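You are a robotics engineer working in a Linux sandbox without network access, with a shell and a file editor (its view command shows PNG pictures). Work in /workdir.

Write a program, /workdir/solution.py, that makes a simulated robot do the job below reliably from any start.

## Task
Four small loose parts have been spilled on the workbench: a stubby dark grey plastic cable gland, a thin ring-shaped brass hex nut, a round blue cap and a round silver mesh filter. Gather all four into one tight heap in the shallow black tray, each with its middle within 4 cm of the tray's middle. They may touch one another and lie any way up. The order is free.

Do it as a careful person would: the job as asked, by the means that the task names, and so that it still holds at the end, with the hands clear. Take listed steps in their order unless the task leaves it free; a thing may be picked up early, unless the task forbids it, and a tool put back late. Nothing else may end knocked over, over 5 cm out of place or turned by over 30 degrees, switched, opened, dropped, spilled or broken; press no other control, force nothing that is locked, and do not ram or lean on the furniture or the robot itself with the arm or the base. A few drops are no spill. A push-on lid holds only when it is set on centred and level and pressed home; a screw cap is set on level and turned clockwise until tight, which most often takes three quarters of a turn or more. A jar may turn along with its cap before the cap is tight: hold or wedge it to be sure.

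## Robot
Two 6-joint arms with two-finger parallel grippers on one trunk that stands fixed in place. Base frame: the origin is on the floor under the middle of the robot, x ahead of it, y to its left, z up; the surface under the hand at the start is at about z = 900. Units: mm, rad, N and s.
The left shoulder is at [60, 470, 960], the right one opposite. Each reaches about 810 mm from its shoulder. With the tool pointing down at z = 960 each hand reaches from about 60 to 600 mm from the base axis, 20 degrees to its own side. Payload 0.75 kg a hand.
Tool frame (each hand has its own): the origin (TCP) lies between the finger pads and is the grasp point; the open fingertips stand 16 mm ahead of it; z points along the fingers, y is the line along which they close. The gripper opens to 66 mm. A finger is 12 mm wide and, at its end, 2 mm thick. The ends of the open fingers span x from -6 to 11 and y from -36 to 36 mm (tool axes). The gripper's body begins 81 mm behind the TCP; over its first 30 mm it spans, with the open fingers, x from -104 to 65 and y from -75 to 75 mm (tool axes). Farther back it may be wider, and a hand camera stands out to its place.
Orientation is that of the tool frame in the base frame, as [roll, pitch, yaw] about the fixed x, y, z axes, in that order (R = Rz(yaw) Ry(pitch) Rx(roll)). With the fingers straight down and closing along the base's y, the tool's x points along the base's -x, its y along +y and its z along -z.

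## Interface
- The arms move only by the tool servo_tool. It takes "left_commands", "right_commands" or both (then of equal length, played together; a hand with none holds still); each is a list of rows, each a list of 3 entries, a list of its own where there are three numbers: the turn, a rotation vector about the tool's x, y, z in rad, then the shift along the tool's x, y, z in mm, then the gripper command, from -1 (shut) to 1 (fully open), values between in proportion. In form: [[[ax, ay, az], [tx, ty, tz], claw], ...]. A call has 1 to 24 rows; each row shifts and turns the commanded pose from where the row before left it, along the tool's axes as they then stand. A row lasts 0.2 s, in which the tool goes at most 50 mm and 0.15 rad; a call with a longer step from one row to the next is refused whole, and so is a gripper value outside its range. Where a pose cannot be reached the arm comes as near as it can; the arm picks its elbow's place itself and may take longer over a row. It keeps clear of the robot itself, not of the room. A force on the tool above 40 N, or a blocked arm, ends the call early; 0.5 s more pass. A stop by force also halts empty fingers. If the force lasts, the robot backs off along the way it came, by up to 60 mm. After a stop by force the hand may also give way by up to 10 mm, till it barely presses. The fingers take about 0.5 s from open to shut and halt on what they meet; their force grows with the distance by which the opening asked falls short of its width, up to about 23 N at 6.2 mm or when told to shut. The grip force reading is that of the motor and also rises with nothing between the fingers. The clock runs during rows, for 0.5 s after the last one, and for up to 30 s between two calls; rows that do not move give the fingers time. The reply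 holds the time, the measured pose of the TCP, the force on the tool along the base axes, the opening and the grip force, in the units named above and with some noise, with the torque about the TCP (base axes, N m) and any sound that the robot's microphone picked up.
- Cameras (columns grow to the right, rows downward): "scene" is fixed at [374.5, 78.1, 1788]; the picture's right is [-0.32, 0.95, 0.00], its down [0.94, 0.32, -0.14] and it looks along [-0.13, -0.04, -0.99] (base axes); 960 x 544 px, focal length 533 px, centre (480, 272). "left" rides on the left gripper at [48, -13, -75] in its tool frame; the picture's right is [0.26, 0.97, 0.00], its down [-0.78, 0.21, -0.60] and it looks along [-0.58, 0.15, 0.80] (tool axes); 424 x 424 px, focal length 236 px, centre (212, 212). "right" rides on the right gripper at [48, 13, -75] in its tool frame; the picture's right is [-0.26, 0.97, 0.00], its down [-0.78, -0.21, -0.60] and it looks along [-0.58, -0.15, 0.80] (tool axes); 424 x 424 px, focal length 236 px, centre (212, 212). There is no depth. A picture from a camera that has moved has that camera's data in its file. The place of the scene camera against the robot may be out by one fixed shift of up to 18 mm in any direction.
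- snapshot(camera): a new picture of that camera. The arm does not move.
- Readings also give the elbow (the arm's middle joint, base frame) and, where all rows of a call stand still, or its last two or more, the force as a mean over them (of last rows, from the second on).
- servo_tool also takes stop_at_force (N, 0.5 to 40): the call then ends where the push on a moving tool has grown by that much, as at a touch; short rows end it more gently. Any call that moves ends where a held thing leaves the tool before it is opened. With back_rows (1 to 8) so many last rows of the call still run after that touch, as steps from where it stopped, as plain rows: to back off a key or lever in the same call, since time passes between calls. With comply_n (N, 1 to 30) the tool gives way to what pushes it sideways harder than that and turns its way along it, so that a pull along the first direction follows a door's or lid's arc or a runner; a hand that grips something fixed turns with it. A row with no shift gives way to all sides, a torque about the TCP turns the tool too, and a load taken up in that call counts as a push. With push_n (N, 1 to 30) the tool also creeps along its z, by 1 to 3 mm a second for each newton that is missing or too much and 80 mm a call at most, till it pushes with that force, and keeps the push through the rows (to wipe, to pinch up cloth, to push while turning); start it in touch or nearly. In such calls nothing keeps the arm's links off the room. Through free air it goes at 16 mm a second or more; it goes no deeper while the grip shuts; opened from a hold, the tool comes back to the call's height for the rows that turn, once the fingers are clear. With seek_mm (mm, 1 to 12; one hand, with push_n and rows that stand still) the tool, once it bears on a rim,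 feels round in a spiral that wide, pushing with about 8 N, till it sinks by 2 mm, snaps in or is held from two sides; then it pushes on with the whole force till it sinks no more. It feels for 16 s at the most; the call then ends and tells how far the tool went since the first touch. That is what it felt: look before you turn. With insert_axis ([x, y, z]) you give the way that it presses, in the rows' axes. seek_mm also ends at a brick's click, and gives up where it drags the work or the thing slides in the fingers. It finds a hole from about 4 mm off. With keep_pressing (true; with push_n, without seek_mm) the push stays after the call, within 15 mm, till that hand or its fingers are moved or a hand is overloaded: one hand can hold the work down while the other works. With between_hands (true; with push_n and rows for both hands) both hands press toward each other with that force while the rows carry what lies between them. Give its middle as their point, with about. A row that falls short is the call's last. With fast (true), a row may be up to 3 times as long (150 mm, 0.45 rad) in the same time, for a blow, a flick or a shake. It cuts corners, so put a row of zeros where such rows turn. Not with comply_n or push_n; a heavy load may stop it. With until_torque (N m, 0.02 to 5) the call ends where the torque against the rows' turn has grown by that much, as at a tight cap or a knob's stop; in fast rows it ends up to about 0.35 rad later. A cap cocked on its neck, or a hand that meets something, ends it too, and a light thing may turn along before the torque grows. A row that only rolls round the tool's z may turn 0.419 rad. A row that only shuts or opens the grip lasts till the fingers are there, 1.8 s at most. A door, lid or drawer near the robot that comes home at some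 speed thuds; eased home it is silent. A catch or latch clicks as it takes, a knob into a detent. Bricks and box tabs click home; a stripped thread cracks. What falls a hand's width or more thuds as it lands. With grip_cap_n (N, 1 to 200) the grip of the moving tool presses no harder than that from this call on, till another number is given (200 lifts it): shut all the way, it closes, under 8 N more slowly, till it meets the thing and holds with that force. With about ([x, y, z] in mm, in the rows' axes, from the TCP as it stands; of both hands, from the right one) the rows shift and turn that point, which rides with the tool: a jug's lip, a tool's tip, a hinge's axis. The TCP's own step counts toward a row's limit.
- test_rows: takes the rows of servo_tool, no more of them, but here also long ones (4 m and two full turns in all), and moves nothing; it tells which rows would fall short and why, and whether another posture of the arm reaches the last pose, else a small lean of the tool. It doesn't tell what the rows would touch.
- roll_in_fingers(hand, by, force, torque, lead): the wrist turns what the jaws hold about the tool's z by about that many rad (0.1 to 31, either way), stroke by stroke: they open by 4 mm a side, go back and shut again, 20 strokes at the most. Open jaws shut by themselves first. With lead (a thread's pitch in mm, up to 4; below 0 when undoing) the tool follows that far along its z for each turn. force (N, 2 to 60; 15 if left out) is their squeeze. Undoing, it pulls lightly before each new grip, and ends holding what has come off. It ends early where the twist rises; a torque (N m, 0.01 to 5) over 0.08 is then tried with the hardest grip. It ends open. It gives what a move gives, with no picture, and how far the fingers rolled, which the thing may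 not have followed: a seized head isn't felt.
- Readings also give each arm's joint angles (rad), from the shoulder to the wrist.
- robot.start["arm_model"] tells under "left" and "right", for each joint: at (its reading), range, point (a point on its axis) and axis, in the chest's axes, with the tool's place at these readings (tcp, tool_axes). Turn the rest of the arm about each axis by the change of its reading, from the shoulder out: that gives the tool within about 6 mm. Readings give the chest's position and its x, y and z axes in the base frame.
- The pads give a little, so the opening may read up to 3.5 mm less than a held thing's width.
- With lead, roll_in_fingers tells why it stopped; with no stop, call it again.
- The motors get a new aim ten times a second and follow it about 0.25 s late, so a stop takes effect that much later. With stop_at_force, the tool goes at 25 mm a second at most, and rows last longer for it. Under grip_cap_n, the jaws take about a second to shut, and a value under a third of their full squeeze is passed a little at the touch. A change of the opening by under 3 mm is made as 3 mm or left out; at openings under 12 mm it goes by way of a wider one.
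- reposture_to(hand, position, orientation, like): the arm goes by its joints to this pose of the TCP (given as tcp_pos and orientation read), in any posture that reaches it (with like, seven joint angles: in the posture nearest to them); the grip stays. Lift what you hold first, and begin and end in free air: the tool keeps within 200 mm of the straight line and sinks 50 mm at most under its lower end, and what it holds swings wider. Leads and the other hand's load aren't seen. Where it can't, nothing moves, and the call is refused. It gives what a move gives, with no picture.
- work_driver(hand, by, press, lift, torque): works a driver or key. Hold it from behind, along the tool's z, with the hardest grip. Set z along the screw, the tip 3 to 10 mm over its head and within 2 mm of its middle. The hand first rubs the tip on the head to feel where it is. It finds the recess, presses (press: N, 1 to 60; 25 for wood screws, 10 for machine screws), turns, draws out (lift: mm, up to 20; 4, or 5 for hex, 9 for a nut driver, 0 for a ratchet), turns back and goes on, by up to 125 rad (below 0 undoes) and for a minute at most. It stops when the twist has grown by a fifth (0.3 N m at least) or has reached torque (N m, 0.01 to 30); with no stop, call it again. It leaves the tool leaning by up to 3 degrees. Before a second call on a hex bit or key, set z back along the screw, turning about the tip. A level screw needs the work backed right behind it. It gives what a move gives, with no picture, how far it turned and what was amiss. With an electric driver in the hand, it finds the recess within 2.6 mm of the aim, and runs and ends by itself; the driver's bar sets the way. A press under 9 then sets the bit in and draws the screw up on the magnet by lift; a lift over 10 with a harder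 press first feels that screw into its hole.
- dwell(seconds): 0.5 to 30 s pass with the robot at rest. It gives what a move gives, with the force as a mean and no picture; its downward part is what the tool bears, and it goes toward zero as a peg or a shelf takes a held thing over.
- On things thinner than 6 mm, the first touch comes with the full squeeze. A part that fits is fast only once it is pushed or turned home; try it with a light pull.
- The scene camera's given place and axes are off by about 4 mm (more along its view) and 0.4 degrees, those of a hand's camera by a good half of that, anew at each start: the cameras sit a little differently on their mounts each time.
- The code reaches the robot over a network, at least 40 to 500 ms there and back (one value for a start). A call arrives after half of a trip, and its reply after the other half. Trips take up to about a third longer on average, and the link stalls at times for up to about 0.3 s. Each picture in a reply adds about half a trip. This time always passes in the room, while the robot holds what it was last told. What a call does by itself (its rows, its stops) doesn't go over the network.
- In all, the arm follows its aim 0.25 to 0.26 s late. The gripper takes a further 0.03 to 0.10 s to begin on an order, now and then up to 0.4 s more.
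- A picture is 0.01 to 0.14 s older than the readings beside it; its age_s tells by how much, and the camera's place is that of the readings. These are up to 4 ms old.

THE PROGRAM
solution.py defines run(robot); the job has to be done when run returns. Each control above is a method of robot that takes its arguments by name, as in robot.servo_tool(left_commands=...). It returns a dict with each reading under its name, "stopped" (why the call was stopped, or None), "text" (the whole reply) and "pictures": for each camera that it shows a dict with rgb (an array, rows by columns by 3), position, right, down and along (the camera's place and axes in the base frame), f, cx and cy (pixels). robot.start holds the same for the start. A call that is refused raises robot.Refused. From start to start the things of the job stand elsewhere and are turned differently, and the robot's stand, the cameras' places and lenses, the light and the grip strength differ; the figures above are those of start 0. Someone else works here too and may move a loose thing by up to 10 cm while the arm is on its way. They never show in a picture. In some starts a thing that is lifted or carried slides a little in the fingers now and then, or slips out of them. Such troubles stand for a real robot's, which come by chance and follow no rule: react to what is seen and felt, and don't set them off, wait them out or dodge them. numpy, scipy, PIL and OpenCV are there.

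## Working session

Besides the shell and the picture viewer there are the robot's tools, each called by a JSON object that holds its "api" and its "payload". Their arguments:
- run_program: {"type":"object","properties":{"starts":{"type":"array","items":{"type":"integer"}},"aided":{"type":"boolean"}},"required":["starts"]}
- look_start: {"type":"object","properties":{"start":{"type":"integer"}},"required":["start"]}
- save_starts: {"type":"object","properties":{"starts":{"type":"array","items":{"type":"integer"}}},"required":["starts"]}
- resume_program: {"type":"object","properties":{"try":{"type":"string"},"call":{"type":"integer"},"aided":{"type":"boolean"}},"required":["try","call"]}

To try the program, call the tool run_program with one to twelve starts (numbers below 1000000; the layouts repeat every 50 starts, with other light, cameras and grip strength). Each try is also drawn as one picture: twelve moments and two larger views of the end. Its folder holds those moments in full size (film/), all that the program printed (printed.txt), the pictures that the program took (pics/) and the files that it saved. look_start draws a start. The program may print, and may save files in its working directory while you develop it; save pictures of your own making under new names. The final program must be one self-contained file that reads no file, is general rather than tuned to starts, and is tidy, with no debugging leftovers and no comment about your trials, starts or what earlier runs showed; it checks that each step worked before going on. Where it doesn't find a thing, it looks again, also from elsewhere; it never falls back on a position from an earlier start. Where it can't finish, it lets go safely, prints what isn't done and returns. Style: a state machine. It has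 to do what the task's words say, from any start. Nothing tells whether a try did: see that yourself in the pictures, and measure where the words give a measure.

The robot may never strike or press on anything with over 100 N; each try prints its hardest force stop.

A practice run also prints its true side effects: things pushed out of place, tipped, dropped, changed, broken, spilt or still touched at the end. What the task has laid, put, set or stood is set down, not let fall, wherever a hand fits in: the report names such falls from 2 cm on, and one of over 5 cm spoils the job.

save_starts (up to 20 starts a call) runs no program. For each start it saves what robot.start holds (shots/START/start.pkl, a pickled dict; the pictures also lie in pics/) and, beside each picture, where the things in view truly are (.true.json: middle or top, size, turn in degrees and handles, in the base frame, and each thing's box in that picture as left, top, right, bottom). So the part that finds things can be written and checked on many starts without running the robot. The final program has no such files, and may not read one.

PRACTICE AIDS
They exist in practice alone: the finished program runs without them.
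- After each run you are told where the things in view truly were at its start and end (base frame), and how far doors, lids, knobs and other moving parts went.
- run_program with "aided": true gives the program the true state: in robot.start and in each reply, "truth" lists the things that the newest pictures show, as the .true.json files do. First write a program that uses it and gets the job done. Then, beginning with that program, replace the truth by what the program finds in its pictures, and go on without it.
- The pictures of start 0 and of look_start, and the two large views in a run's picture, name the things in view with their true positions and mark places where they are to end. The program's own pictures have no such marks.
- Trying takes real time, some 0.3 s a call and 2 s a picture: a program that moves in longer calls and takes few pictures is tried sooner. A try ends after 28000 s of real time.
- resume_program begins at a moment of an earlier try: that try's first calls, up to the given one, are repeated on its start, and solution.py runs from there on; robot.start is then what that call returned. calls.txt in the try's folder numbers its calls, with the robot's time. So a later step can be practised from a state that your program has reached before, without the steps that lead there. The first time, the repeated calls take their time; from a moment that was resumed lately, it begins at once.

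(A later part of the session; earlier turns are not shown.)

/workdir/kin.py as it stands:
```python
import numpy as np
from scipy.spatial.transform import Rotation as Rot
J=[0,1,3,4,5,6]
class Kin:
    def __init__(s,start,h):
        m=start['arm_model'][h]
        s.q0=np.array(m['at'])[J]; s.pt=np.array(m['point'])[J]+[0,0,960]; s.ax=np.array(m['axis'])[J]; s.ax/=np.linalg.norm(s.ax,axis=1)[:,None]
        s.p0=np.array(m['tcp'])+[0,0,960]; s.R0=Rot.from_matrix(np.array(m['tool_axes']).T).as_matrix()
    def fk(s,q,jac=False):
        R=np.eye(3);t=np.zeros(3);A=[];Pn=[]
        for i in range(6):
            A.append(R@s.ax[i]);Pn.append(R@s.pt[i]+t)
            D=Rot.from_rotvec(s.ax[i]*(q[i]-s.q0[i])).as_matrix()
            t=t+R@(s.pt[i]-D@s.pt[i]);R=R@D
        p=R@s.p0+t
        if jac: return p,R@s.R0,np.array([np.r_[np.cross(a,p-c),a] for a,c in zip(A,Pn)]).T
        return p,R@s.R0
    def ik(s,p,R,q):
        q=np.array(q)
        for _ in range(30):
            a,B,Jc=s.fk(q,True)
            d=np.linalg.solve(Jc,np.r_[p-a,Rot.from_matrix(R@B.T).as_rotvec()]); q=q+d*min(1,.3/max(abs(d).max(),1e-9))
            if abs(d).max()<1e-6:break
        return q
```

View /tmp/a.png

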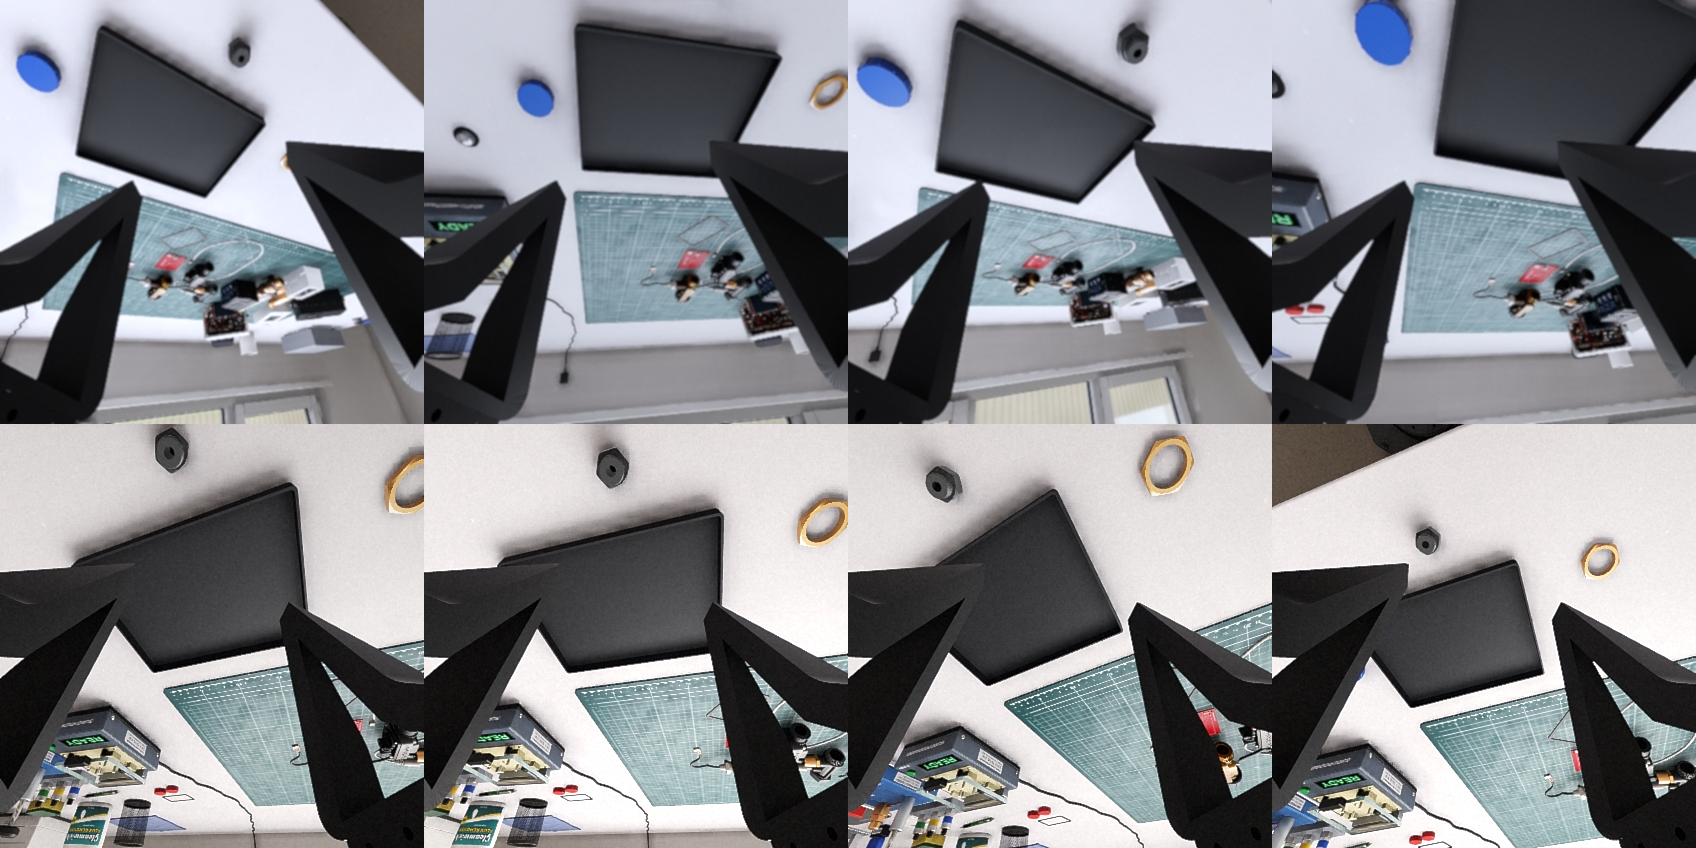

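```bash
cd /workdir; cat > edgefit.py <<'E'
import numpy as np, cv2
from scipy.spatial.transform import Rotation as Rot
from scipy.optimize import least_squares
from scipy.ndimage import map_coordinates
def camRt(cam): return np.array(cam['position'],float), Rot.from_matrix(np.array([cam['right'],cam['down'],cam['along']]).T).as_matrix()
def proj(cam,c,R,P):
    q=(np.atleast_2d(P)-c)@R
    return q[:,:2]/q[:,2:]*cam['f']+[cam['cx']-.5,cam['cy']-.5]
def tray_pts(x,y,a,c,n=24):
    P=[];N=[]
    for k in range(4):
        b=a+k*np.pi/2; u=np.array([np.cos(b),np.sin(b),0]); v=np.array([-u[1],u[0],0])
        hw,hl=((88,70),(70,88))[k%2]
        m=np.array([x,y,0])+hw*u
        z=900 if (c-m)@u>0 else 912
        for t in np.linspace(-hl+8,hl-8,n): P.append(m+t*v+[0,0,z]); N.append(np.r_[u,v])
    return np.array(P),np.array(N)
def find_edges(g,uv,nn,rng):
    s=np.arange(-rng-5,rng+5.01,.5)
    xy=uv[:,None]+nn[:,None]*s[None,:,None]
    pr=map_coordinates(g,[xy[...,1],xy[...,0]],order=1,cval=np.nan)
    d=pr[:,8:]-pr[:,:-8]; sc=s[4:-4]
    d=np.nan_to_num(d,nan=0)
    dark=np.nan_to_num(pr[:,:-8],nan=255)<90
    w=d*dark*np.exp(-.5*(sc/(1.5*rng))**2)
    k=w.argmax(1); out=np.zeros(len(uv)); ok=np.zeros(len(uv),bool)
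    for i,j in enumerate(k):
        if d[i,j]<55 or j<2 or j>len(sc)-3: continue
        seg=pr[i,j-2:j+11]
        if np.isnan(seg).any(): continue
        lo,hi=seg[:3].mean(),seg[-3:].mean()
        out[i]=s[j-2]-.25+.5*np.clip((hi-seg)/(hi-lo),0,1).sum(); ok[i]=hi-lo>55
    return out,ok
def finger_mask(h):
    m=np.zeros((424,424),np.uint8)
    A=np.array([[0,228],[128,165],[152,190],[115,424],[0,424]]);B=np.array([[272,128],[424,130],[424,424],[370,380],[272,170]])
    for p in(A,B): cv2.fillPoly(m,[p],1)
    return m if h=='right' else m[:,::-1]
def fit(cam,h,tcp,tray,v0=np.zeros(6),dbg=None):
    c0,R0=camRt(cam); g=cam['rgb'].astype(np.float32).mean(2); M=finger_mask(h)
    def pose(v):
        D=Rot.from_rotvec(v[:3]).as_matrix(); return tcp+D@(c0-tcp)+v[3:],D@R0
    v=v0.copy()
    for rng in(22,12,6,3,3):
        c,R=pose(v); P,N=tray_pts(*tray,c); uv=proj(cam,c,R,P)
        t=proj(cam,c,R,P+N[:,3:])-uv; nn=np.c_[t[:,1],-t[:,0]]; nn/=np.linalg.norm(nn,axis=1)[:,None]
        nn*=np.sign(((proj(cam,c,R,P+N[:,:3])-uv)*nn).sum(1))[:,None]
        o,ok=find_edges(g,uv,nn,rng); E=uv+nn*o[:,None]
        ii=np.clip(E.round().astype(int),0,423); ok&=M[ii[:,1],ii[:,0]]==0
        f=least_squares(lambda v:np.r_[((proj(cam,*pose(v),P[ok])-E[ok])*nn[ok]).sum(1),v[:3]/.1,v[3:]/20],v,loss='cauchy',f_scale=max(.5,rng/5),x_scale=[.01]*3+[1]*3); v=f.x
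    res=f.fun[:-6]; cov=np.linalg.inv(f.jac.T@f.jac)
    return v,np.sqrt(np.median(res**2)) if len(res) else 9,ok.reshape(4,-1).sum(1),np.sqrt(np.diag(cov))
if __name__=='__main__':
  import pickle
  np.set_printoptions(precision=1,suppress=True,linewidth=200,floatmode='fixed',sign=' ')
  for n in(3,12,2):
    L=pickle.load(open(f'runs/005_start{n}/log.pkl','rb'))
    T=[x for x in L[0][-1]['truth'] if x['name']=='antistatic tray' and 'centre' in x][0]
    tray=(*T['centre'][:2],np.radians(T['yaw']))
    for a,b in zip(L[:-1],L[1:]):
        if b[2] is None and b[1]!='scene':
            h=b[1]; r=a[-1]; tcp=np.array(r[h+'_tcp_pos']); Q=Rot.from_euler('xyz',r[h+'_orientation']).as_matrix()
            v,rms,cnt,sd=fit(b[-1]['pictures'][h],h,tcp,tray)
            if cnt.min()>=5: print(n,h[0],'q',np.degrees(r[h+'_joint angles'])[[0,1,3,4,5,6]].round().astype(int),'rotT',np.degrees(Q.T@v[:3]),'rotB',np.degrees(v[:3]),'tB',v[3:],'%.2f'%rms,cnt,np.degrees(sd[:3].max()).round(2))
E
python3 edgefit.py
```

```text
3 r q [60 26 51 -3 89 12] rotT [ 0.7 -1.0  2.4] rotB [ 0.7 -0.7 -2.5] tB [-3.8  0.8  4.6] 0.03 [ 24  21  24  24] 0.49
3 r q [55 28 49 -6 92 30] rotT [ 0.4 -1.1  2.5] rotB [ 0.7 -0.9 -2.6] tB [-2.4  1.6  5.0] 0.05 [ 24  21  12  10] 0.67
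3 r q [58 18 73 -6 69 15] rotT [ 0.6 -0.8  2.2] rotB [ 0.7 -0.4 -2.3] tB [-2.9  1.9  5.3] 0.05 [ 24  18  15  23] 0.5
3 r q [ 42  20  68  12  74 -34] rotT [ 0.4 -0.3  2.2] rotB [ 0.4  0.3 -2.2] tB [-0.4 -1.6  3.3] 0.03 [ 21  24  14  11] 0.81
3 r q [55 23 68  2 74 -8] rotT [ 0.9 -0.6  2.3] rotB [ 0.5 -0.5 -2.4] tB [-2.5  1.1  3.6] 0.04 [ 24  14  24  23] 0.33
3 r q [ 56  16  85 -16  59  37] rotT [ 0.5 -0.9  2.2] rotB [ 0.9 -0.6 -2.1] tB [-2.5  3.2  5.3] 0.07 [ 24  17   8  13] 0.53
3 r q [59 21 64 -7 77 21] rotT [ 0.5 -1.1  2.3] rotB [ 1.0 -0.7 -2.3] tB [-3.2  1.1  4.8] 0.04 [ 24  23  20  23] 0.45
3 r q [  58   27   49    0  101    2] rotT [ 0.8 -0.9  2.6] rotB [ 0.3 -1.0 -2.7] tB [-3.1  0.4  4.3] 0.03 [ 16  15  24  24] 0.79
3 l q [56 34 50 -2 89 21] rotT [-0.3  2.2 -1.3] rotB [ 1.4  1.7  1.3] tB [ 1.6  8.3  0.7] 0.08 [  8  20  14  17] 0.9
3 l q [58 34 48 -4 91 29] rotT [-0.6  2.1 -1.2] rotB [ 1.4  1.6  1.3] tB [ 1.4  8.1  0.7] 0.09 [  7  22  11  21] 0.81
3 l q [51 32 50 -1 95  6] rotT [ 0.8  2.8 -1.4] rotB [ 1.4  2.6  1.3] tB [ 3.0  7.5  2.4] 0.12 [  6  24  24   8] 2.62
3 l q [  57   32   48    0  102   23] rotT [-0.5  2.2 -1.3] rotB [ 1.7  1.5  1.3] tB [ 1.1  7.6  2.0] 0.08 [ 10  24  24  13] 0.88
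3 l q [ 50  28  49   0 102 -11] rotT [ 1.1  1.9 -1.1] rotB [ 1.1  1.9  1.1] tB [ 2.2  8.1  1.3] 0.07 [ 16  24  24   8] 0.91
3 l q [ 59  29  51   3  90 -16] rotT [ 0.9  1.9 -1.4] rotB [ 1.6  1.6  1.2] tB [ 1.4  8.2  0.1] 0.08 [ 23  11  23  23] 0.56
3 l q [57 33 50 -2 89 12] rotT [-0.1  2.4 -1.4] rotB [ 1.6  1.8  1.4] tB [ 1.5  7.9  1.4] 0.08 [ 16  17  18  16] 0.69
3 l q [54 32 50  0 95 -2] rotT [ 0.5  2.1 -1.2] rotB [ 1.4  1.7  1.2] tB [ 1.2  7.9  1.3] 0.06 [ 20  16  16  13] 0.68
12 r q [67 23 54 -3 87 13] rotT [ 2.1 -1.4  0.8] rotB [ 0.1 -2.3 -1.3] tB [-0.4  2.8 -1.2] 0.05 [ 24  23  24  24] 0.5
12 r q [62 25 53 -6 90 30] rotT [ 1.7 -2.0  1.0] rotB [-0.2 -2.4 -1.3] tB [ 0.4  1.8 -0.6] 0.05 [ 15  16  24  19] 0.74
12 r q [65 14 79 -6 67 15] rotT [ 1.9 -1.3  0.1] rotB [-0.1 -2.2 -0.8] tB [ 0.3  4.1 -0.6] 0.07 [ 14  23  24  21] 0.45
12 r q [ 48  16  73  12  72 -35] rotT [ 1.4  0.5  0.3] rotB [-0.7 -1.1 -0.8] tB [ 2.5  3.2 -2.8] 0.04 [ 12  16  19  24] 0.89
12 r q [62 19 73  2 72 -8] rotT [ 2.3 -0.4  0.3] rotB [-0.4 -2.1 -1.0] tB [ 0.4  4.0 -2.0] 0.09 [ 22  18  24  16] 0.38
12 r q [ 51  12  74   8  76 -24] rotT [ 1.7  0.1  0.4] rotB [-0.5 -1.3 -0.9] tB [ 2.9  2.5 -2.3] 0.04 [ 12  13  24  24] 1.0
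12 r q [ 50  17  71   6  78 -23] rotT [ 1.7  0.2  0.4] rotB [-0.7 -1.4 -0.9] tB [ 2.8  2.4 -1.7] 0.04 [  9  13  24  24] 1.02
12 r q [66 16 70 -7 75 21] rotT [ 1.8 -1.7  0.3] rotB [ 0.1 -2.3 -0.9] tB [-0.1  3.1 -0.3] 0.04 [ 20  24  24  24] 0.45
12 r q [  64   27   49    0  101    2] rotT [ 2.4 -0.8  1.4] rotB [-0.4 -2.5 -1.5] tB [-0.1  2.4 -1.8] 0.05 [ 23  22  24  14] 0.88
12 l q [60 20 73 -3 80 22] rotT [-0.2 -0.3 -4.4] rotB [-0.5  0.1  4.4] tB [-3.2  1.6  1.4] 0.06 [ 21  17  13  17] 0.79
12 l q [62 20 70 -4 83 29] rotT [-0.2 -0.4 -4.3] rotB [-0.6 -0.1  4.3] tB [-3.7  1.8  1.2] 0.04 [ 17  19  12  19] 0.8
12 l q [55 20 67 -1 89  6] rotT [-0.1 -0.3 -4.4] rotB [-0.4 -0.1  4.3] tB [-2.4  3.1  1.1] 0.04 [ 24  11  10  24] 1.43
12 l q [ 61  25  54  -1 100  23] rotT [-0.1 -0.5 -4.4] rotB [-0.3 -0.4  4.4] tB [-3.8  2.4  1.6] 0.04 [ 18  16  15  19] 0.86
12 l q [ 53  28  48   0 102 -11] rotT [-0.4 -0.4 -4.4] rotB [-0.3 -0.3  4.4] tB [-2.3  3.7  1.7] 0.04 [ 24  15  15  24] 1.23
12 l q [ 45  10  88   6  64 -19] rotT [-0.1 -0.4 -4.3] rotB [-1.0  1.0  4.1] tB [-1.2  4.2  0.3] 0.05 [ 18  15   6  24] 0.77
12 l q [61  4 92 -8 67 23] rotT [-0.2 -0.4 -4.3] rotB [-1.2  0.4  4.1] tB [-3.7  2.0  0.8] 0.06 [ 24  23   7  24] 1.0
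12 l q [ 62  21  63   3  85 -16] rotT [-0.3 -0.3 -4.3] rotB [-0.5  0.4  4.2] tB [-1.1  3.0  0.7] 0.06 [  8  21  17  15] 0.66
12 l q [61 25 62 -2 85 12] rotT [-0.2 -0.2 -4.5] rotB [-0.4  0.1  4.5] tB [-2.5  2.0  1.4] 0.11 [ 22  15  18  16] 0.55
12 l q [58 28 54  0 94 -2] rotT [-0.4 -0.4 -4.4] rotB [-0.3 -0.2  4.4] tB [-2.4  2.9  1.0] 0.09 [ 21  12  20  18] 0.64
2 r q [59 26 52 -3 88 13] rotT [ 4.3 -2.6 -1.0] rotB [-1.2 -5.0 -0.2] tB [-4.2  5.1  4.4] 0.08 [ 24  24  24  20] 0.51
2 r q [54 28 49 -6 92 30] rotT [ 3.4 -3.9 -0.7] rotB [-1.6 -5.0 -0.1] tB [-4.8  5.2  4.6] 0.06 [ 24  20  15  19] 0.69
2 r q [57 16 76 -6 68 16] rotT [ 3.8 -2.7 -2.7] rotB [-1.5 -5.0  1.2] tB [-5.1  6.0  4.7] 0.06 [ 24  23  16  21] 0.42
2 r q [54 21 70  2 73 -8] rotT [ 4.9 -0.7 -2.1] rotB [-1.9 -5.0  0.7] tB [-3.2  4.7  2.1] 0.12 [ 23  16  22  16] 0.37
2 r q [ 56  14  87 -16  58  37] rotT [ 2.2 -3.8 -3.4] rotB [-1.7 -4.8  2.1] tB [-6.7  9.3  7.2] 0.09 [ 24  18   9  12] 0.52
2 r q [ 44  14  72   8  76 -24] rotT [ 4.2  0.8 -1.8] rotB [-2.6 -3.9  0.3] tB [ 0.3  1.7  2.0] 0.06 [ 24  24  13  19] 0.94
2 r q [58 18 67 -7 76 21] rotT [ 3.7 -3.3 -2.1] rotB [-1.3 -5.1  0.6] tB [-5.2  5.9  5.1] 0.06 [ 24  24  24  21] 0.45
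2 r q [  57   27   49    0  101    2] rotT [ 5.0 -1.6  0.2] rotB [-1.6 -5.0 -0.4] tB [-2.9  4.6  2.8] 0.05 [ 24  15  24  22] 0.83
2 l q [57 34 50 -3 89 21] rotT [-0.4 -1.4  3.2] rotB [-0.1 -1.7 -3.1] tB [-8.1  1.6  5.1] 0.06 [ 14  18  17  15] 0.63
2 l q [59 34 48 -4 91 29] rotT [-0.2 -1.5  3.2] rotB [-0.2 -1.7 -3.2] tB [-8.7  1.2  5.0] 0.05 [ 13  19  12  16] 0.65
2 l q [  58   32   48    0  102   23] rotT [-0.5 -1.4  3.0] rotB [-0.5 -1.4 -3.1] tB [-8.3  1.0  6.2] 0.05 [ 17  23  18  15] 0.55
2 l q [ 50  28  48   1 102 -11] rotT [-0.6 -1.4  3.2] rotB [-0.8 -1.3 -3.2] tB [-4.0  5.0  5.6] 0.05 [ 21  22  24   7] 0.67
2 l q [57 19 72 -7 72 22] rotT [-0.4 -1.5  3.5] rotB [ 0.3 -2.1 -3.2] tB [-9.1  2.3  4.4] 0.07 [  9  21  23  20] 0.79
2 l q [ 59  29  51   3  90 -16] rotT [-0.8 -0.8  3.3] rotB [-0.4 -1.6 -3.0] tB [-4.3  4.4  5.1] 0.08 [ 17  14  24  24] 0.6
2 l q [57 33 50 -1 90 12] rotT [-0.6 -1.3  3.2] rotB [-0.2 -1.7 -3.1] tB [-7.6  2.4  5.3] 0.06 [ 20  14  23  18] 0.72
2 l q [55 33 50  0 95 -3] rotT [-0.7 -1.2  3.2] rotB [-0.6 -1.4 -3.2] tB [-5.5  3.2  5.5] 0.06 [ 24  14  24  21] 0.66
```

```bash
cd /workdir; cat > fitj.py <<'E'
import pickle
from edgefit import *
from kin import *
np.set_printoptions(precision=1,suppress=True,linewidth=200,floatmode='fixed',sign=' ')
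for n in(3,12,2):
    L=pickle.load(open(f'runs/005_start{n}/log.pkl','rb'))
    T=[x for x in L[0][-1]['truth'] if x['name']=='antistatic tray' and 'centre' in x][0]
    tray=(*T['centre'][:2],np.radians(T['yaw']))
    for h in('right','left'):
        K=Kin(L[0][-1],h); V=[]
        for a,b in zip(L[:-1],L[1:]):
          if b[2] is None and b[1]==h:
            r=a[-1]; tcp=np.array(r[h+'_tcp_pos']); Q=Rot.from_euler('xyz',r[h+'_orientation']).as_matrix()
            v,rms,cnt,sd=fit(b[-1]['pictures'][h],h,tcp,tray)
            if cnt.min()>=8: V.append((np.array(r[h+'_joint angles'])[J],v,Q))
        for mode in('joint','joint+shift'):
          def res(x):
            o=[]
            for q,v,Q in V:
                _,_,Jc=K.fk(q,True); d=Jc@x[:6]
                w=d[3:]+Q@x[9:12]; t=d[:3]+(x[6:9] if mode!='joint' else 0)+Q@x[12:15]
                o+=list(np.degrees(w-v[:3])/.2)+list((t-v[3:])/.7)
            return np.r_[o,np.degrees(x[:6])/3,x[6:9]/10,np.degrees(x[9:12])/.3,x[12:]/2]
          f=least_squares(res,np.zeros(15)); e=f.fun[:-15].reshape(-1,6)
          print(n,h[0],mode,'dq',np.degrees(f.x[:6]),'t',f.x[6:9],'mount',np.degrees(f.x[9:12]),f.x[12:],'res deg %.2f mm %.2f'%(e[:,:3].std()*.2,e[:,3:].std()*.7))
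E
python3 fitj.py
```

```text
3 r joint dq [ 0.4  0.2 -0.9 -0.8  0.3  2.8] t [-0.0 -0.0  0.0] mount [ 0.0 -0.3  0.0] [ 2.5  1.5 -2.0] res deg 0.11 mm 0.51
3 r joint+shift dq [ 0.3  1.2 -1.6 -0.8  0.1  2.7] t [-4.0 -3.5  4.7] mount [ 0.0 -0.4  0.0] [ 1.9  1.3 -1.3] res deg 0.11 mm 0.41
3 l joint dq [-0.8  0.7 -1.1  0.6  2.6  0.5] t [-0.0 -0.0  0.0] mount [-0.0  0.0 -0.0] [ 0.3  0.4 -1.7] res deg 0.09 mm 0.53
3 l joint+shift dq [-0.1  0.8 -0.5  0.6  1.8  1.2] t [ 4.7  5.1  6.4] mount [-0.1  0.0 -0.0] [ 0.4 -0.3 -0.3] res deg 0.09 mm 0.40
12 r joint dq [ 1.2  0.9 -1.2 -2.4  0.1  2.1] t [ 0.0 -0.0 -0.0] mount [ 0.0 -0.6  0.0] [ 1.5 -1.8  0.4] res deg 0.11 mm 0.43
12 r joint+shift dq [ 1.3  1.3 -1.6 -2.4  0.1  2.2] t [-0.7 -3.1  0.6] mount [ 0.0 -0.6  0.0] [ 0.4 -1.6  0.1] res deg 0.11 mm 0.38
12 l joint dq [ 0.2 -0.2 -0.2 -0.2  0.2  4.5] t [-0.0 -0.0  0.0] mount [-0.1 -0.1 -0.0] [ 3.6  0.3  1.2] res deg 0.06 mm 0.27
12 l joint+shift dq [-0.2  0.1 -0.7 -0.2  0.3  4.1] t [-4.0 -0.2 -1.3] mount [-0.1 -0.1 -0.0] [ 2.9  0.6 -0.1] res deg 0.06 mm 0.26
2 r joint dq [ 2.7  0.4 -0.5 -5.2 -1.1  1.8] t [-0.0 -0.0 -0.0] mount [ 0.3 -0.2  0.0] [ 3.3 -1.3 -3.8] res deg 0.14 mm 0.54
2 r joint+shift dq [ 1.9  1.3 -1.1 -5.2 -1.4  1.0] t [-8.6  0.8  6.4] mount [ 0.1 -0.3  0.0] [ 3.5 -1.6 -1.9] res deg 0.12 mm 0.42
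2 l joint dq [ 0.8 -0.9  0.8 -0.9 -0.8 -2.4] t [-0.0 -0.0  0.0] mount [ 0.0 -0.3  0.0] [ 5.6  0.6 -2.3] res deg 0.07 mm 0.38
2 l joint+shift dq [ 0.4 -0.6  0.9 -0.9 -1.2 -2.8] t [-3.6 -1.0  3.2] mount [ 0.0 -0.3  0.0] [ 5.7  0.4 -1.8] res deg 0.06 mm 0.34
```

```bash
cd /workdir; python3 - <<'E'
import pickle,numpy as np,cv2
from PIL import Image
from edgefit import *
L=pickle.load(open(f'runs/005_start12/log.pkl','rb'))
out=[]
for h in('left','right'):
    cams=[r['pictures'][h] for tag,hh,p,R,r in L[1:] if p is None and hh==h]
    im=np.max([c['rgb'] for c in cams],0)
    im=(255*(im/255.)**.55).astype(np.uint8)
    st=L[0][-1]; c,R=camRt(st['pictures'][h]); tcp=np.array(st[h+'_tcp_pos']); Q=Rot.from_euler('xyz',st[h+'_orientation']).as_matrix()
    print(h,Q.T@(c-tcp),(Q.T@R).T.round(4).tolist(),cams[0]['f'])
    z=cv2.resize(im[110:260,80:350],None,fx=6,fy=6,interpolation=cv2.INTER_CUBIC)
    for x in(-6,0,6,11):
        for y in(-33,0,33):
            u=proj(cams[0],c,R,tcp+Q@[x,y,16])[0]; cv2.circle(z,tuple(((u-[80,110]+.5)*6).astype(int).tolist()),4,(255,0,0) if x==0 else (0,160,0),-1)
    out.append(z)
Image.fromarray(np.vstack(out)).resize((1080,1200)).save('/tmp/a.png')
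for i in range(0,30,3):
    st=pickle.load(open(f'shots/{i}/start.pkl','rb'))
    for h in('left','right'):
        c,R=camRt(st['pictures'][h]); tcp=np.array(st[h+'_tcp_pos']); Q=Rot.from_euler('xyz',st[h+'_orientation']).as_matrix()
        print(i,h,(Q.T@(c-tcp)).round(1),(Q.T@R)[:,2].round(3),st['pictures'][h]['f'],end=' | ')
    print()
E
```

```text
left [ 48.38286485 -13.47886786 -74.90599783] [[0.255, 0.9669, -0.0004], [-0.7759, 0.2044, -0.5969], [-0.577, 0.1525, 0.8024]] 235.8
right [ 46.61284491  12.53550717 -74.01245671] [[-0.2556, 0.9668, -0.0], [-0.7751, -0.205, -0.5976], [-0.5778, -0.1528, 0.8018]] 235.8
0 left [ 47.1 -12.4 -74.9] [-0.577  0.153  0.803] 235.8 | 0 right [ 48.3  13.3 -74.3] [-0.576 -0.153  0.803] 235.8 | 
3 left [ 46.6 -12.7 -75. ] [-0.575  0.154  0.804] 235.8 | 3 right [ 48.1  13.4 -74.2] [-0.576 -0.151  0.804] 235.8 | 
6 left [ 46.7 -12.8 -74.9] [-0.577  0.152  0.803] 235.8 | 6 right [ 48.1  13.1 -73.9] [-0.578 -0.154  0.802] 235.8 | 
9 left [ 48.4 -13.5 -75. ] [-0.577  0.154  0.802] 235.8 | 9 right [ 47.   12.6 -74.2] [-0.577 -0.152  0.802] 235.8 | 
12 left [ 48.4 -13.5 -74.9] [-0.577  0.152  0.802] 235.8 | 12 right [ 46.6  12.5 -74. ] [-0.578 -0.153  0.802] 235.8 | 
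15 left [ 47.9 -11.5 -75. ] [-0.577  0.155  0.802] 235.8 | 15 right [ 48.2  11.9 -73.8] [-0.577 -0.151  0.803] 235.8 | 
18 left [ 48.3 -13.5 -75.1] [-0.577  0.154  0.802] 235.8 | 18 right [ 46.7  12.6 -74.4] [-0.575 -0.152  0.804] 235.8 | 
21 left [ 48.3 -11.8 -74.9] [-0.576  0.154  0.803] 235.8 | 21 right [ 47.9  12.1 -74.4] [-0.577 -0.152  0.803] 235.8 | 
24 left [ 47.3 -12.6 -75.2] [-0.579  0.152  0.801] 235.8 | 24 right [ 48.1  13.4 -74.3] [-0.578 -0.153  0.801] 235.8 | 
27 left [ 46.7 -12.9 -74.9] [-0.577  0.154  0.802] 235.8 | 27 right [ 48.   12.8 -74.5] [-0.576 -0.152  0.803] 235.8 | 
```

View /tmp/a.png

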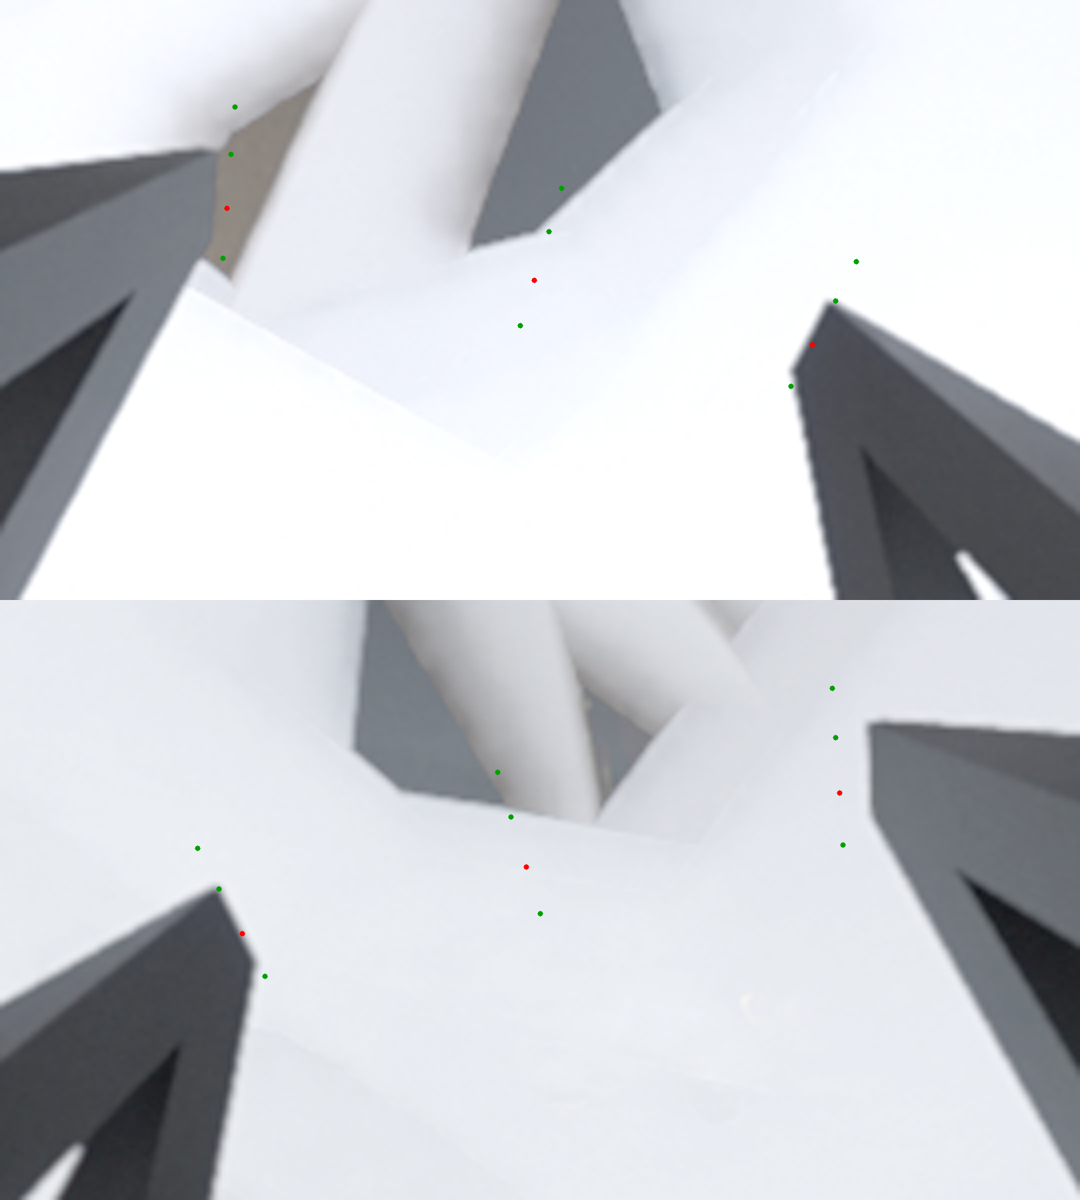

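```bash
cd /workdir; cat > fitfinger.py <<'E'
import pickle
from edgefit import *
np.set_printoptions(precision=2,suppress=True,linewidth=200)
# right-camera convention (left is mirrored): side -1 = far finger (image left), +1 = near finger
def model(m,side):
    A=m[0:3];B=m[3:6];D=m[6:9];C=m[9:12] if side<0 else m[12:15]
    S=np.array([1,side,1]); P=[];T=[]
    for a,b,ts in((C,A,np.linspace(0,.9,14)),(A,B,np.linspace(.25,.75,7)),(B,D,np.linspace(.08,1,14))):
        for t in ts: P.append((a+(b-a)*t)*S); T.append((b-a)*S/np.linalg.norm(b-a))
    return np.array(P),np.array(T)
def both(m):
    a=model(m,-1);b=model(m,1); return np.vstack([a[0],b[0]]),np.vstack([a[1],b[1]]),np.r_[np.ones(35),-np.ones(35)]
data=[]
for i in range(30):
    st=pickle.load(open(f'shots/{i}/start.pkl','rb'))
    for h in('left','right'):
        cam=st['pictures'][h]; c,R=camRt(cam); tcp=np.array(st[h+'_tcp_pos']); Q=Rot.from_euler('xyz',st[h+'_orientation']).as_matrix()
        c=Q.T@(c-tcp);R=Q.T@R; g=cam['rgb'].astype(np.float32).mean(2)
        if h=='left':
            M=np.diag([1,-1,1.]); c=M@c; R=M@R@np.diag([-1,1,1.]); g=g[:,::-1]
        data.append(dict(cam=cam,c=c,R=R,g=g,t=np.zeros(3),h=h))
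cam=data[1]['cam']; c=np.array([47.5,12.6,-74.5]); R=data[1]['R']
def back(u,v,y):
    d=R@[(u+.5-212)/235.8,(v+.5-212)/235.8,1]; p=c+d*(y-c[1])/d[1]; p[1]=abs(p[1]); return p
m=np.r_[6,34.3,16,-4,34.3,16,back(124,262,-34.3),back(85,205,-38),back(345,142,42)]
print(m); m0=m.copy()
for rng in(8,5,3,2,2):
    P,T,sg=both(m)
    for d in data:
        uv=proj(cam,d['c']+d['t'],d['R'],P); t=proj(cam,d['c']+d['t'],d['R'],P+T)-uv
        nn=np.c_[t[:,1],-t[:,0]]*sg[:,None]; nn/=np.linalg.norm(nn,axis=1)[:,None]
        o,ok=find_edges(d['g'],uv,nn,rng); d.update(E=uv+nn*o[:,None],nn=nn,ok=ok)
    def r1(d,P,t): return np.r_[((proj(cam,d['c']+t,d['R'],P)-d['E'])*d['nn']).sum(1)[d['ok']],t/2*.3]
    def res(x):
        P,_,_=both(x[:15]); return np.r_[np.concatenate([r1(d,P,x[15+3*k:18+3*k]) for k,d in enumerate(data)]),(x[:15]-m0)*.05]
    f=least_squares(res,np.r_[m,np.concatenate([d['t'] for d in data])],loss='soft_l1',f_scale=.4,max_nfev=15)
    m=f.x[:15]
    for k,d in enumerate(data): d['t']=f.x[15+3*k:18+3*k]
    print(rng,m,np.median(abs(f.fun)),np.mean([d['ok'].sum() for d in data]))
for h in('left','right'):
    t=np.array([d['t'] for d in data if d['h']==h]); cc=np.array([d['c'] for d in data if d['h']==h]); print(h,t.mean(0),t.std(0),(t+cc).mean(0),(t+cc).std(0),cc.std(0))
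E
python3 fitfinger.py
```

```text
[  6.    34.3   16.    -4.    34.3   16.    -7.08  34.3  -17.59  15.81  38.   -12.27  15.59  42.   -11.24]
8 [  8.42  32.67  15.96  -2.03  32.86  15.7  -12.26  35.57 -16.71  15.96  38.05 -12.52  15.61  42.74 -12.43] 0.20809252502652265 54.333333333333336
5 [  8.66  32.69  15.91  -1.05  32.35  15.   -12.65  35.57 -16.86  15.    41.33 -11.97  15.93  41.91 -13.07] 0.16466638021049748 58.2
3 [  10.33   31.35   12.15    1.06   31.01   11.22  -42.28   43.   -107.86   15.47   42.03  -13.41   15.8    39.71  -10.93] 0.15467100142941886 58.18333333333333
2 [ 10.15  31.51  12.59   1.13  30.97  11.21 -17.42  36.09 -38.29  15.42  42.3  -13.44  16.51  40.73 -13.76] 0.20723424011303748 47.88333333333333
2 [ 10.08  31.56  12.73   0.87  31.15  11.65 -17.23  36.16 -37.51  14.55  41.24  -9.81  15.93  40.6  -12.09] 0.1877883624380222 58.81666666666667
left [ 0.22 -0.82  0.5 ] [2.14 1.45 2.45] [ 47.78  11.95 -74.48] [2.09 1.2  2.46] [0.69 0.62 0.12]
right [-0.15 -0.65 -0.26] [2.12 1.61 2.61] [ 47.46  12.14 -74.48] [2.12 1.57 2.56] [0.61 0.51 0.18]
```

```bash
cd /workdir; sed -i 's/(x\[:15\]-m0)\*.05\]/(x[:15]-m0)*np.array([.02,.02,30]*3+[.02,3,30]*2)]/; s/m=np.r_\[6,34.3,16,-4,34.3,16,back(124,262,-34.3),back(85,205,-38),back(345,142,42)\]/m=np.r_[8.4,32.7,16,-1.5,32.7,16,-12.5,35,-17,15.5,41,-12,15.5,41,-12]/; s/max_nfev=15/max_nfev=25/' fitfinger.py; python3 fitfinger.py
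```

```text
[  8.4  32.7  16.   -1.5  32.7  16.  -12.5  35.  -17.   15.5  41.  -12.   15.5  41.  -12. ]
8 [  8.51  32.81  16.07  -1.47  32.65  16.   -13.3   35.84 -17.    15.03  41.06 -12.02  15.88  40.97 -11.97] 0.1620983227647818 57.333333333333336
5 [  8.95  32.54  16.01  -1.02  32.43  15.99 -12.78  35.59 -17.    15.32  41.18 -12.    16.21  41.   -12.  ] 0.16082256893634372 58.36666666666667
3 [  8.96  32.56  16.01  -1.03  32.46  15.99 -12.78  35.63 -17.    15.31  41.26 -12.    16.21  41.   -12.  ] 0.16044348474289202 58.21666666666667
2 [  8.95  32.55  16.01  -1.02  32.45  15.99 -12.78  35.61 -17.    15.3   41.28 -12.    16.19  41.01 -12.  ] 0.15849035382998877 58.11666666666667
2 [  8.97  32.55  16.01  -1.    32.44  15.99 -12.75  35.61 -17.    15.32  41.29 -12.    16.21  41.01 -12.  ] 0.16068891304444055 58.166666666666664
left [ 0.23 -0.4   1.22] [2.21 1.54 2.64] [ 47.79  12.37 -73.76] [2.17 1.31 2.65] [0.69 0.62 0.12]
right [-0.14 -0.21  0.43] [2.16 1.68 2.7 ] [ 47.48  12.58 -73.79] [2.16 1.63 2.66] [0.61 0.51 0.18]
```

```bash
cd /workdir; python3 - <<'E'
import pickle,numpy as np,cv2,json
from PIL import Image
from edgefit import *
# close-ups of gland and filter from available hand pictures
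out=[]
for n in(3,12,2):
    L=pickle.load(open(f'runs/005_start{n}/log.pkl','rb'))
    for tag,h,p,R,r in L[1:]:
        if p is None and h!='scene':
            for x in r['truth']:
                if x['name'] in('cable gland','mesh filter') and 'box' in x:
                    b=x['box']
                    if min(b)>3 and max(b)<420 and b[3]<140:
                        s=max(b[2]-b[0],b[3]-b[1])
                        out.append((x['name'],s,cv2.resize(cv2.getRectSubPix(r['pictures'][h]['rgb'],(int(s*1.3),)*2,((b[0]+b[2])/2,(b[1]+b[3])/2)),(200,200),interpolation=cv2.INTER_CUBIC)))
g=sorted([o for o in out if o[0]=='cable gland'],key=lambda o:-o[1])[:8]; f=sorted([o for o in out if o[0]!='cable gland'],key=lambda o:-o[1])[:8]
im=np.vstack([np.hstack([o[2] for o in g]),np.hstack([o[2] for o in f]+[np.zeros((200,200,3),np.uint8)]*(8-len(f)))])
Image.fromarray((255*(im/255.)**.6).astype(np.uint8)).save('/tmp/a.png')
E
```

```text
Traceback (most recent call last):
  File "<stdin>", line 17, in <module>
ValueError: need at least one array to concatenate
```

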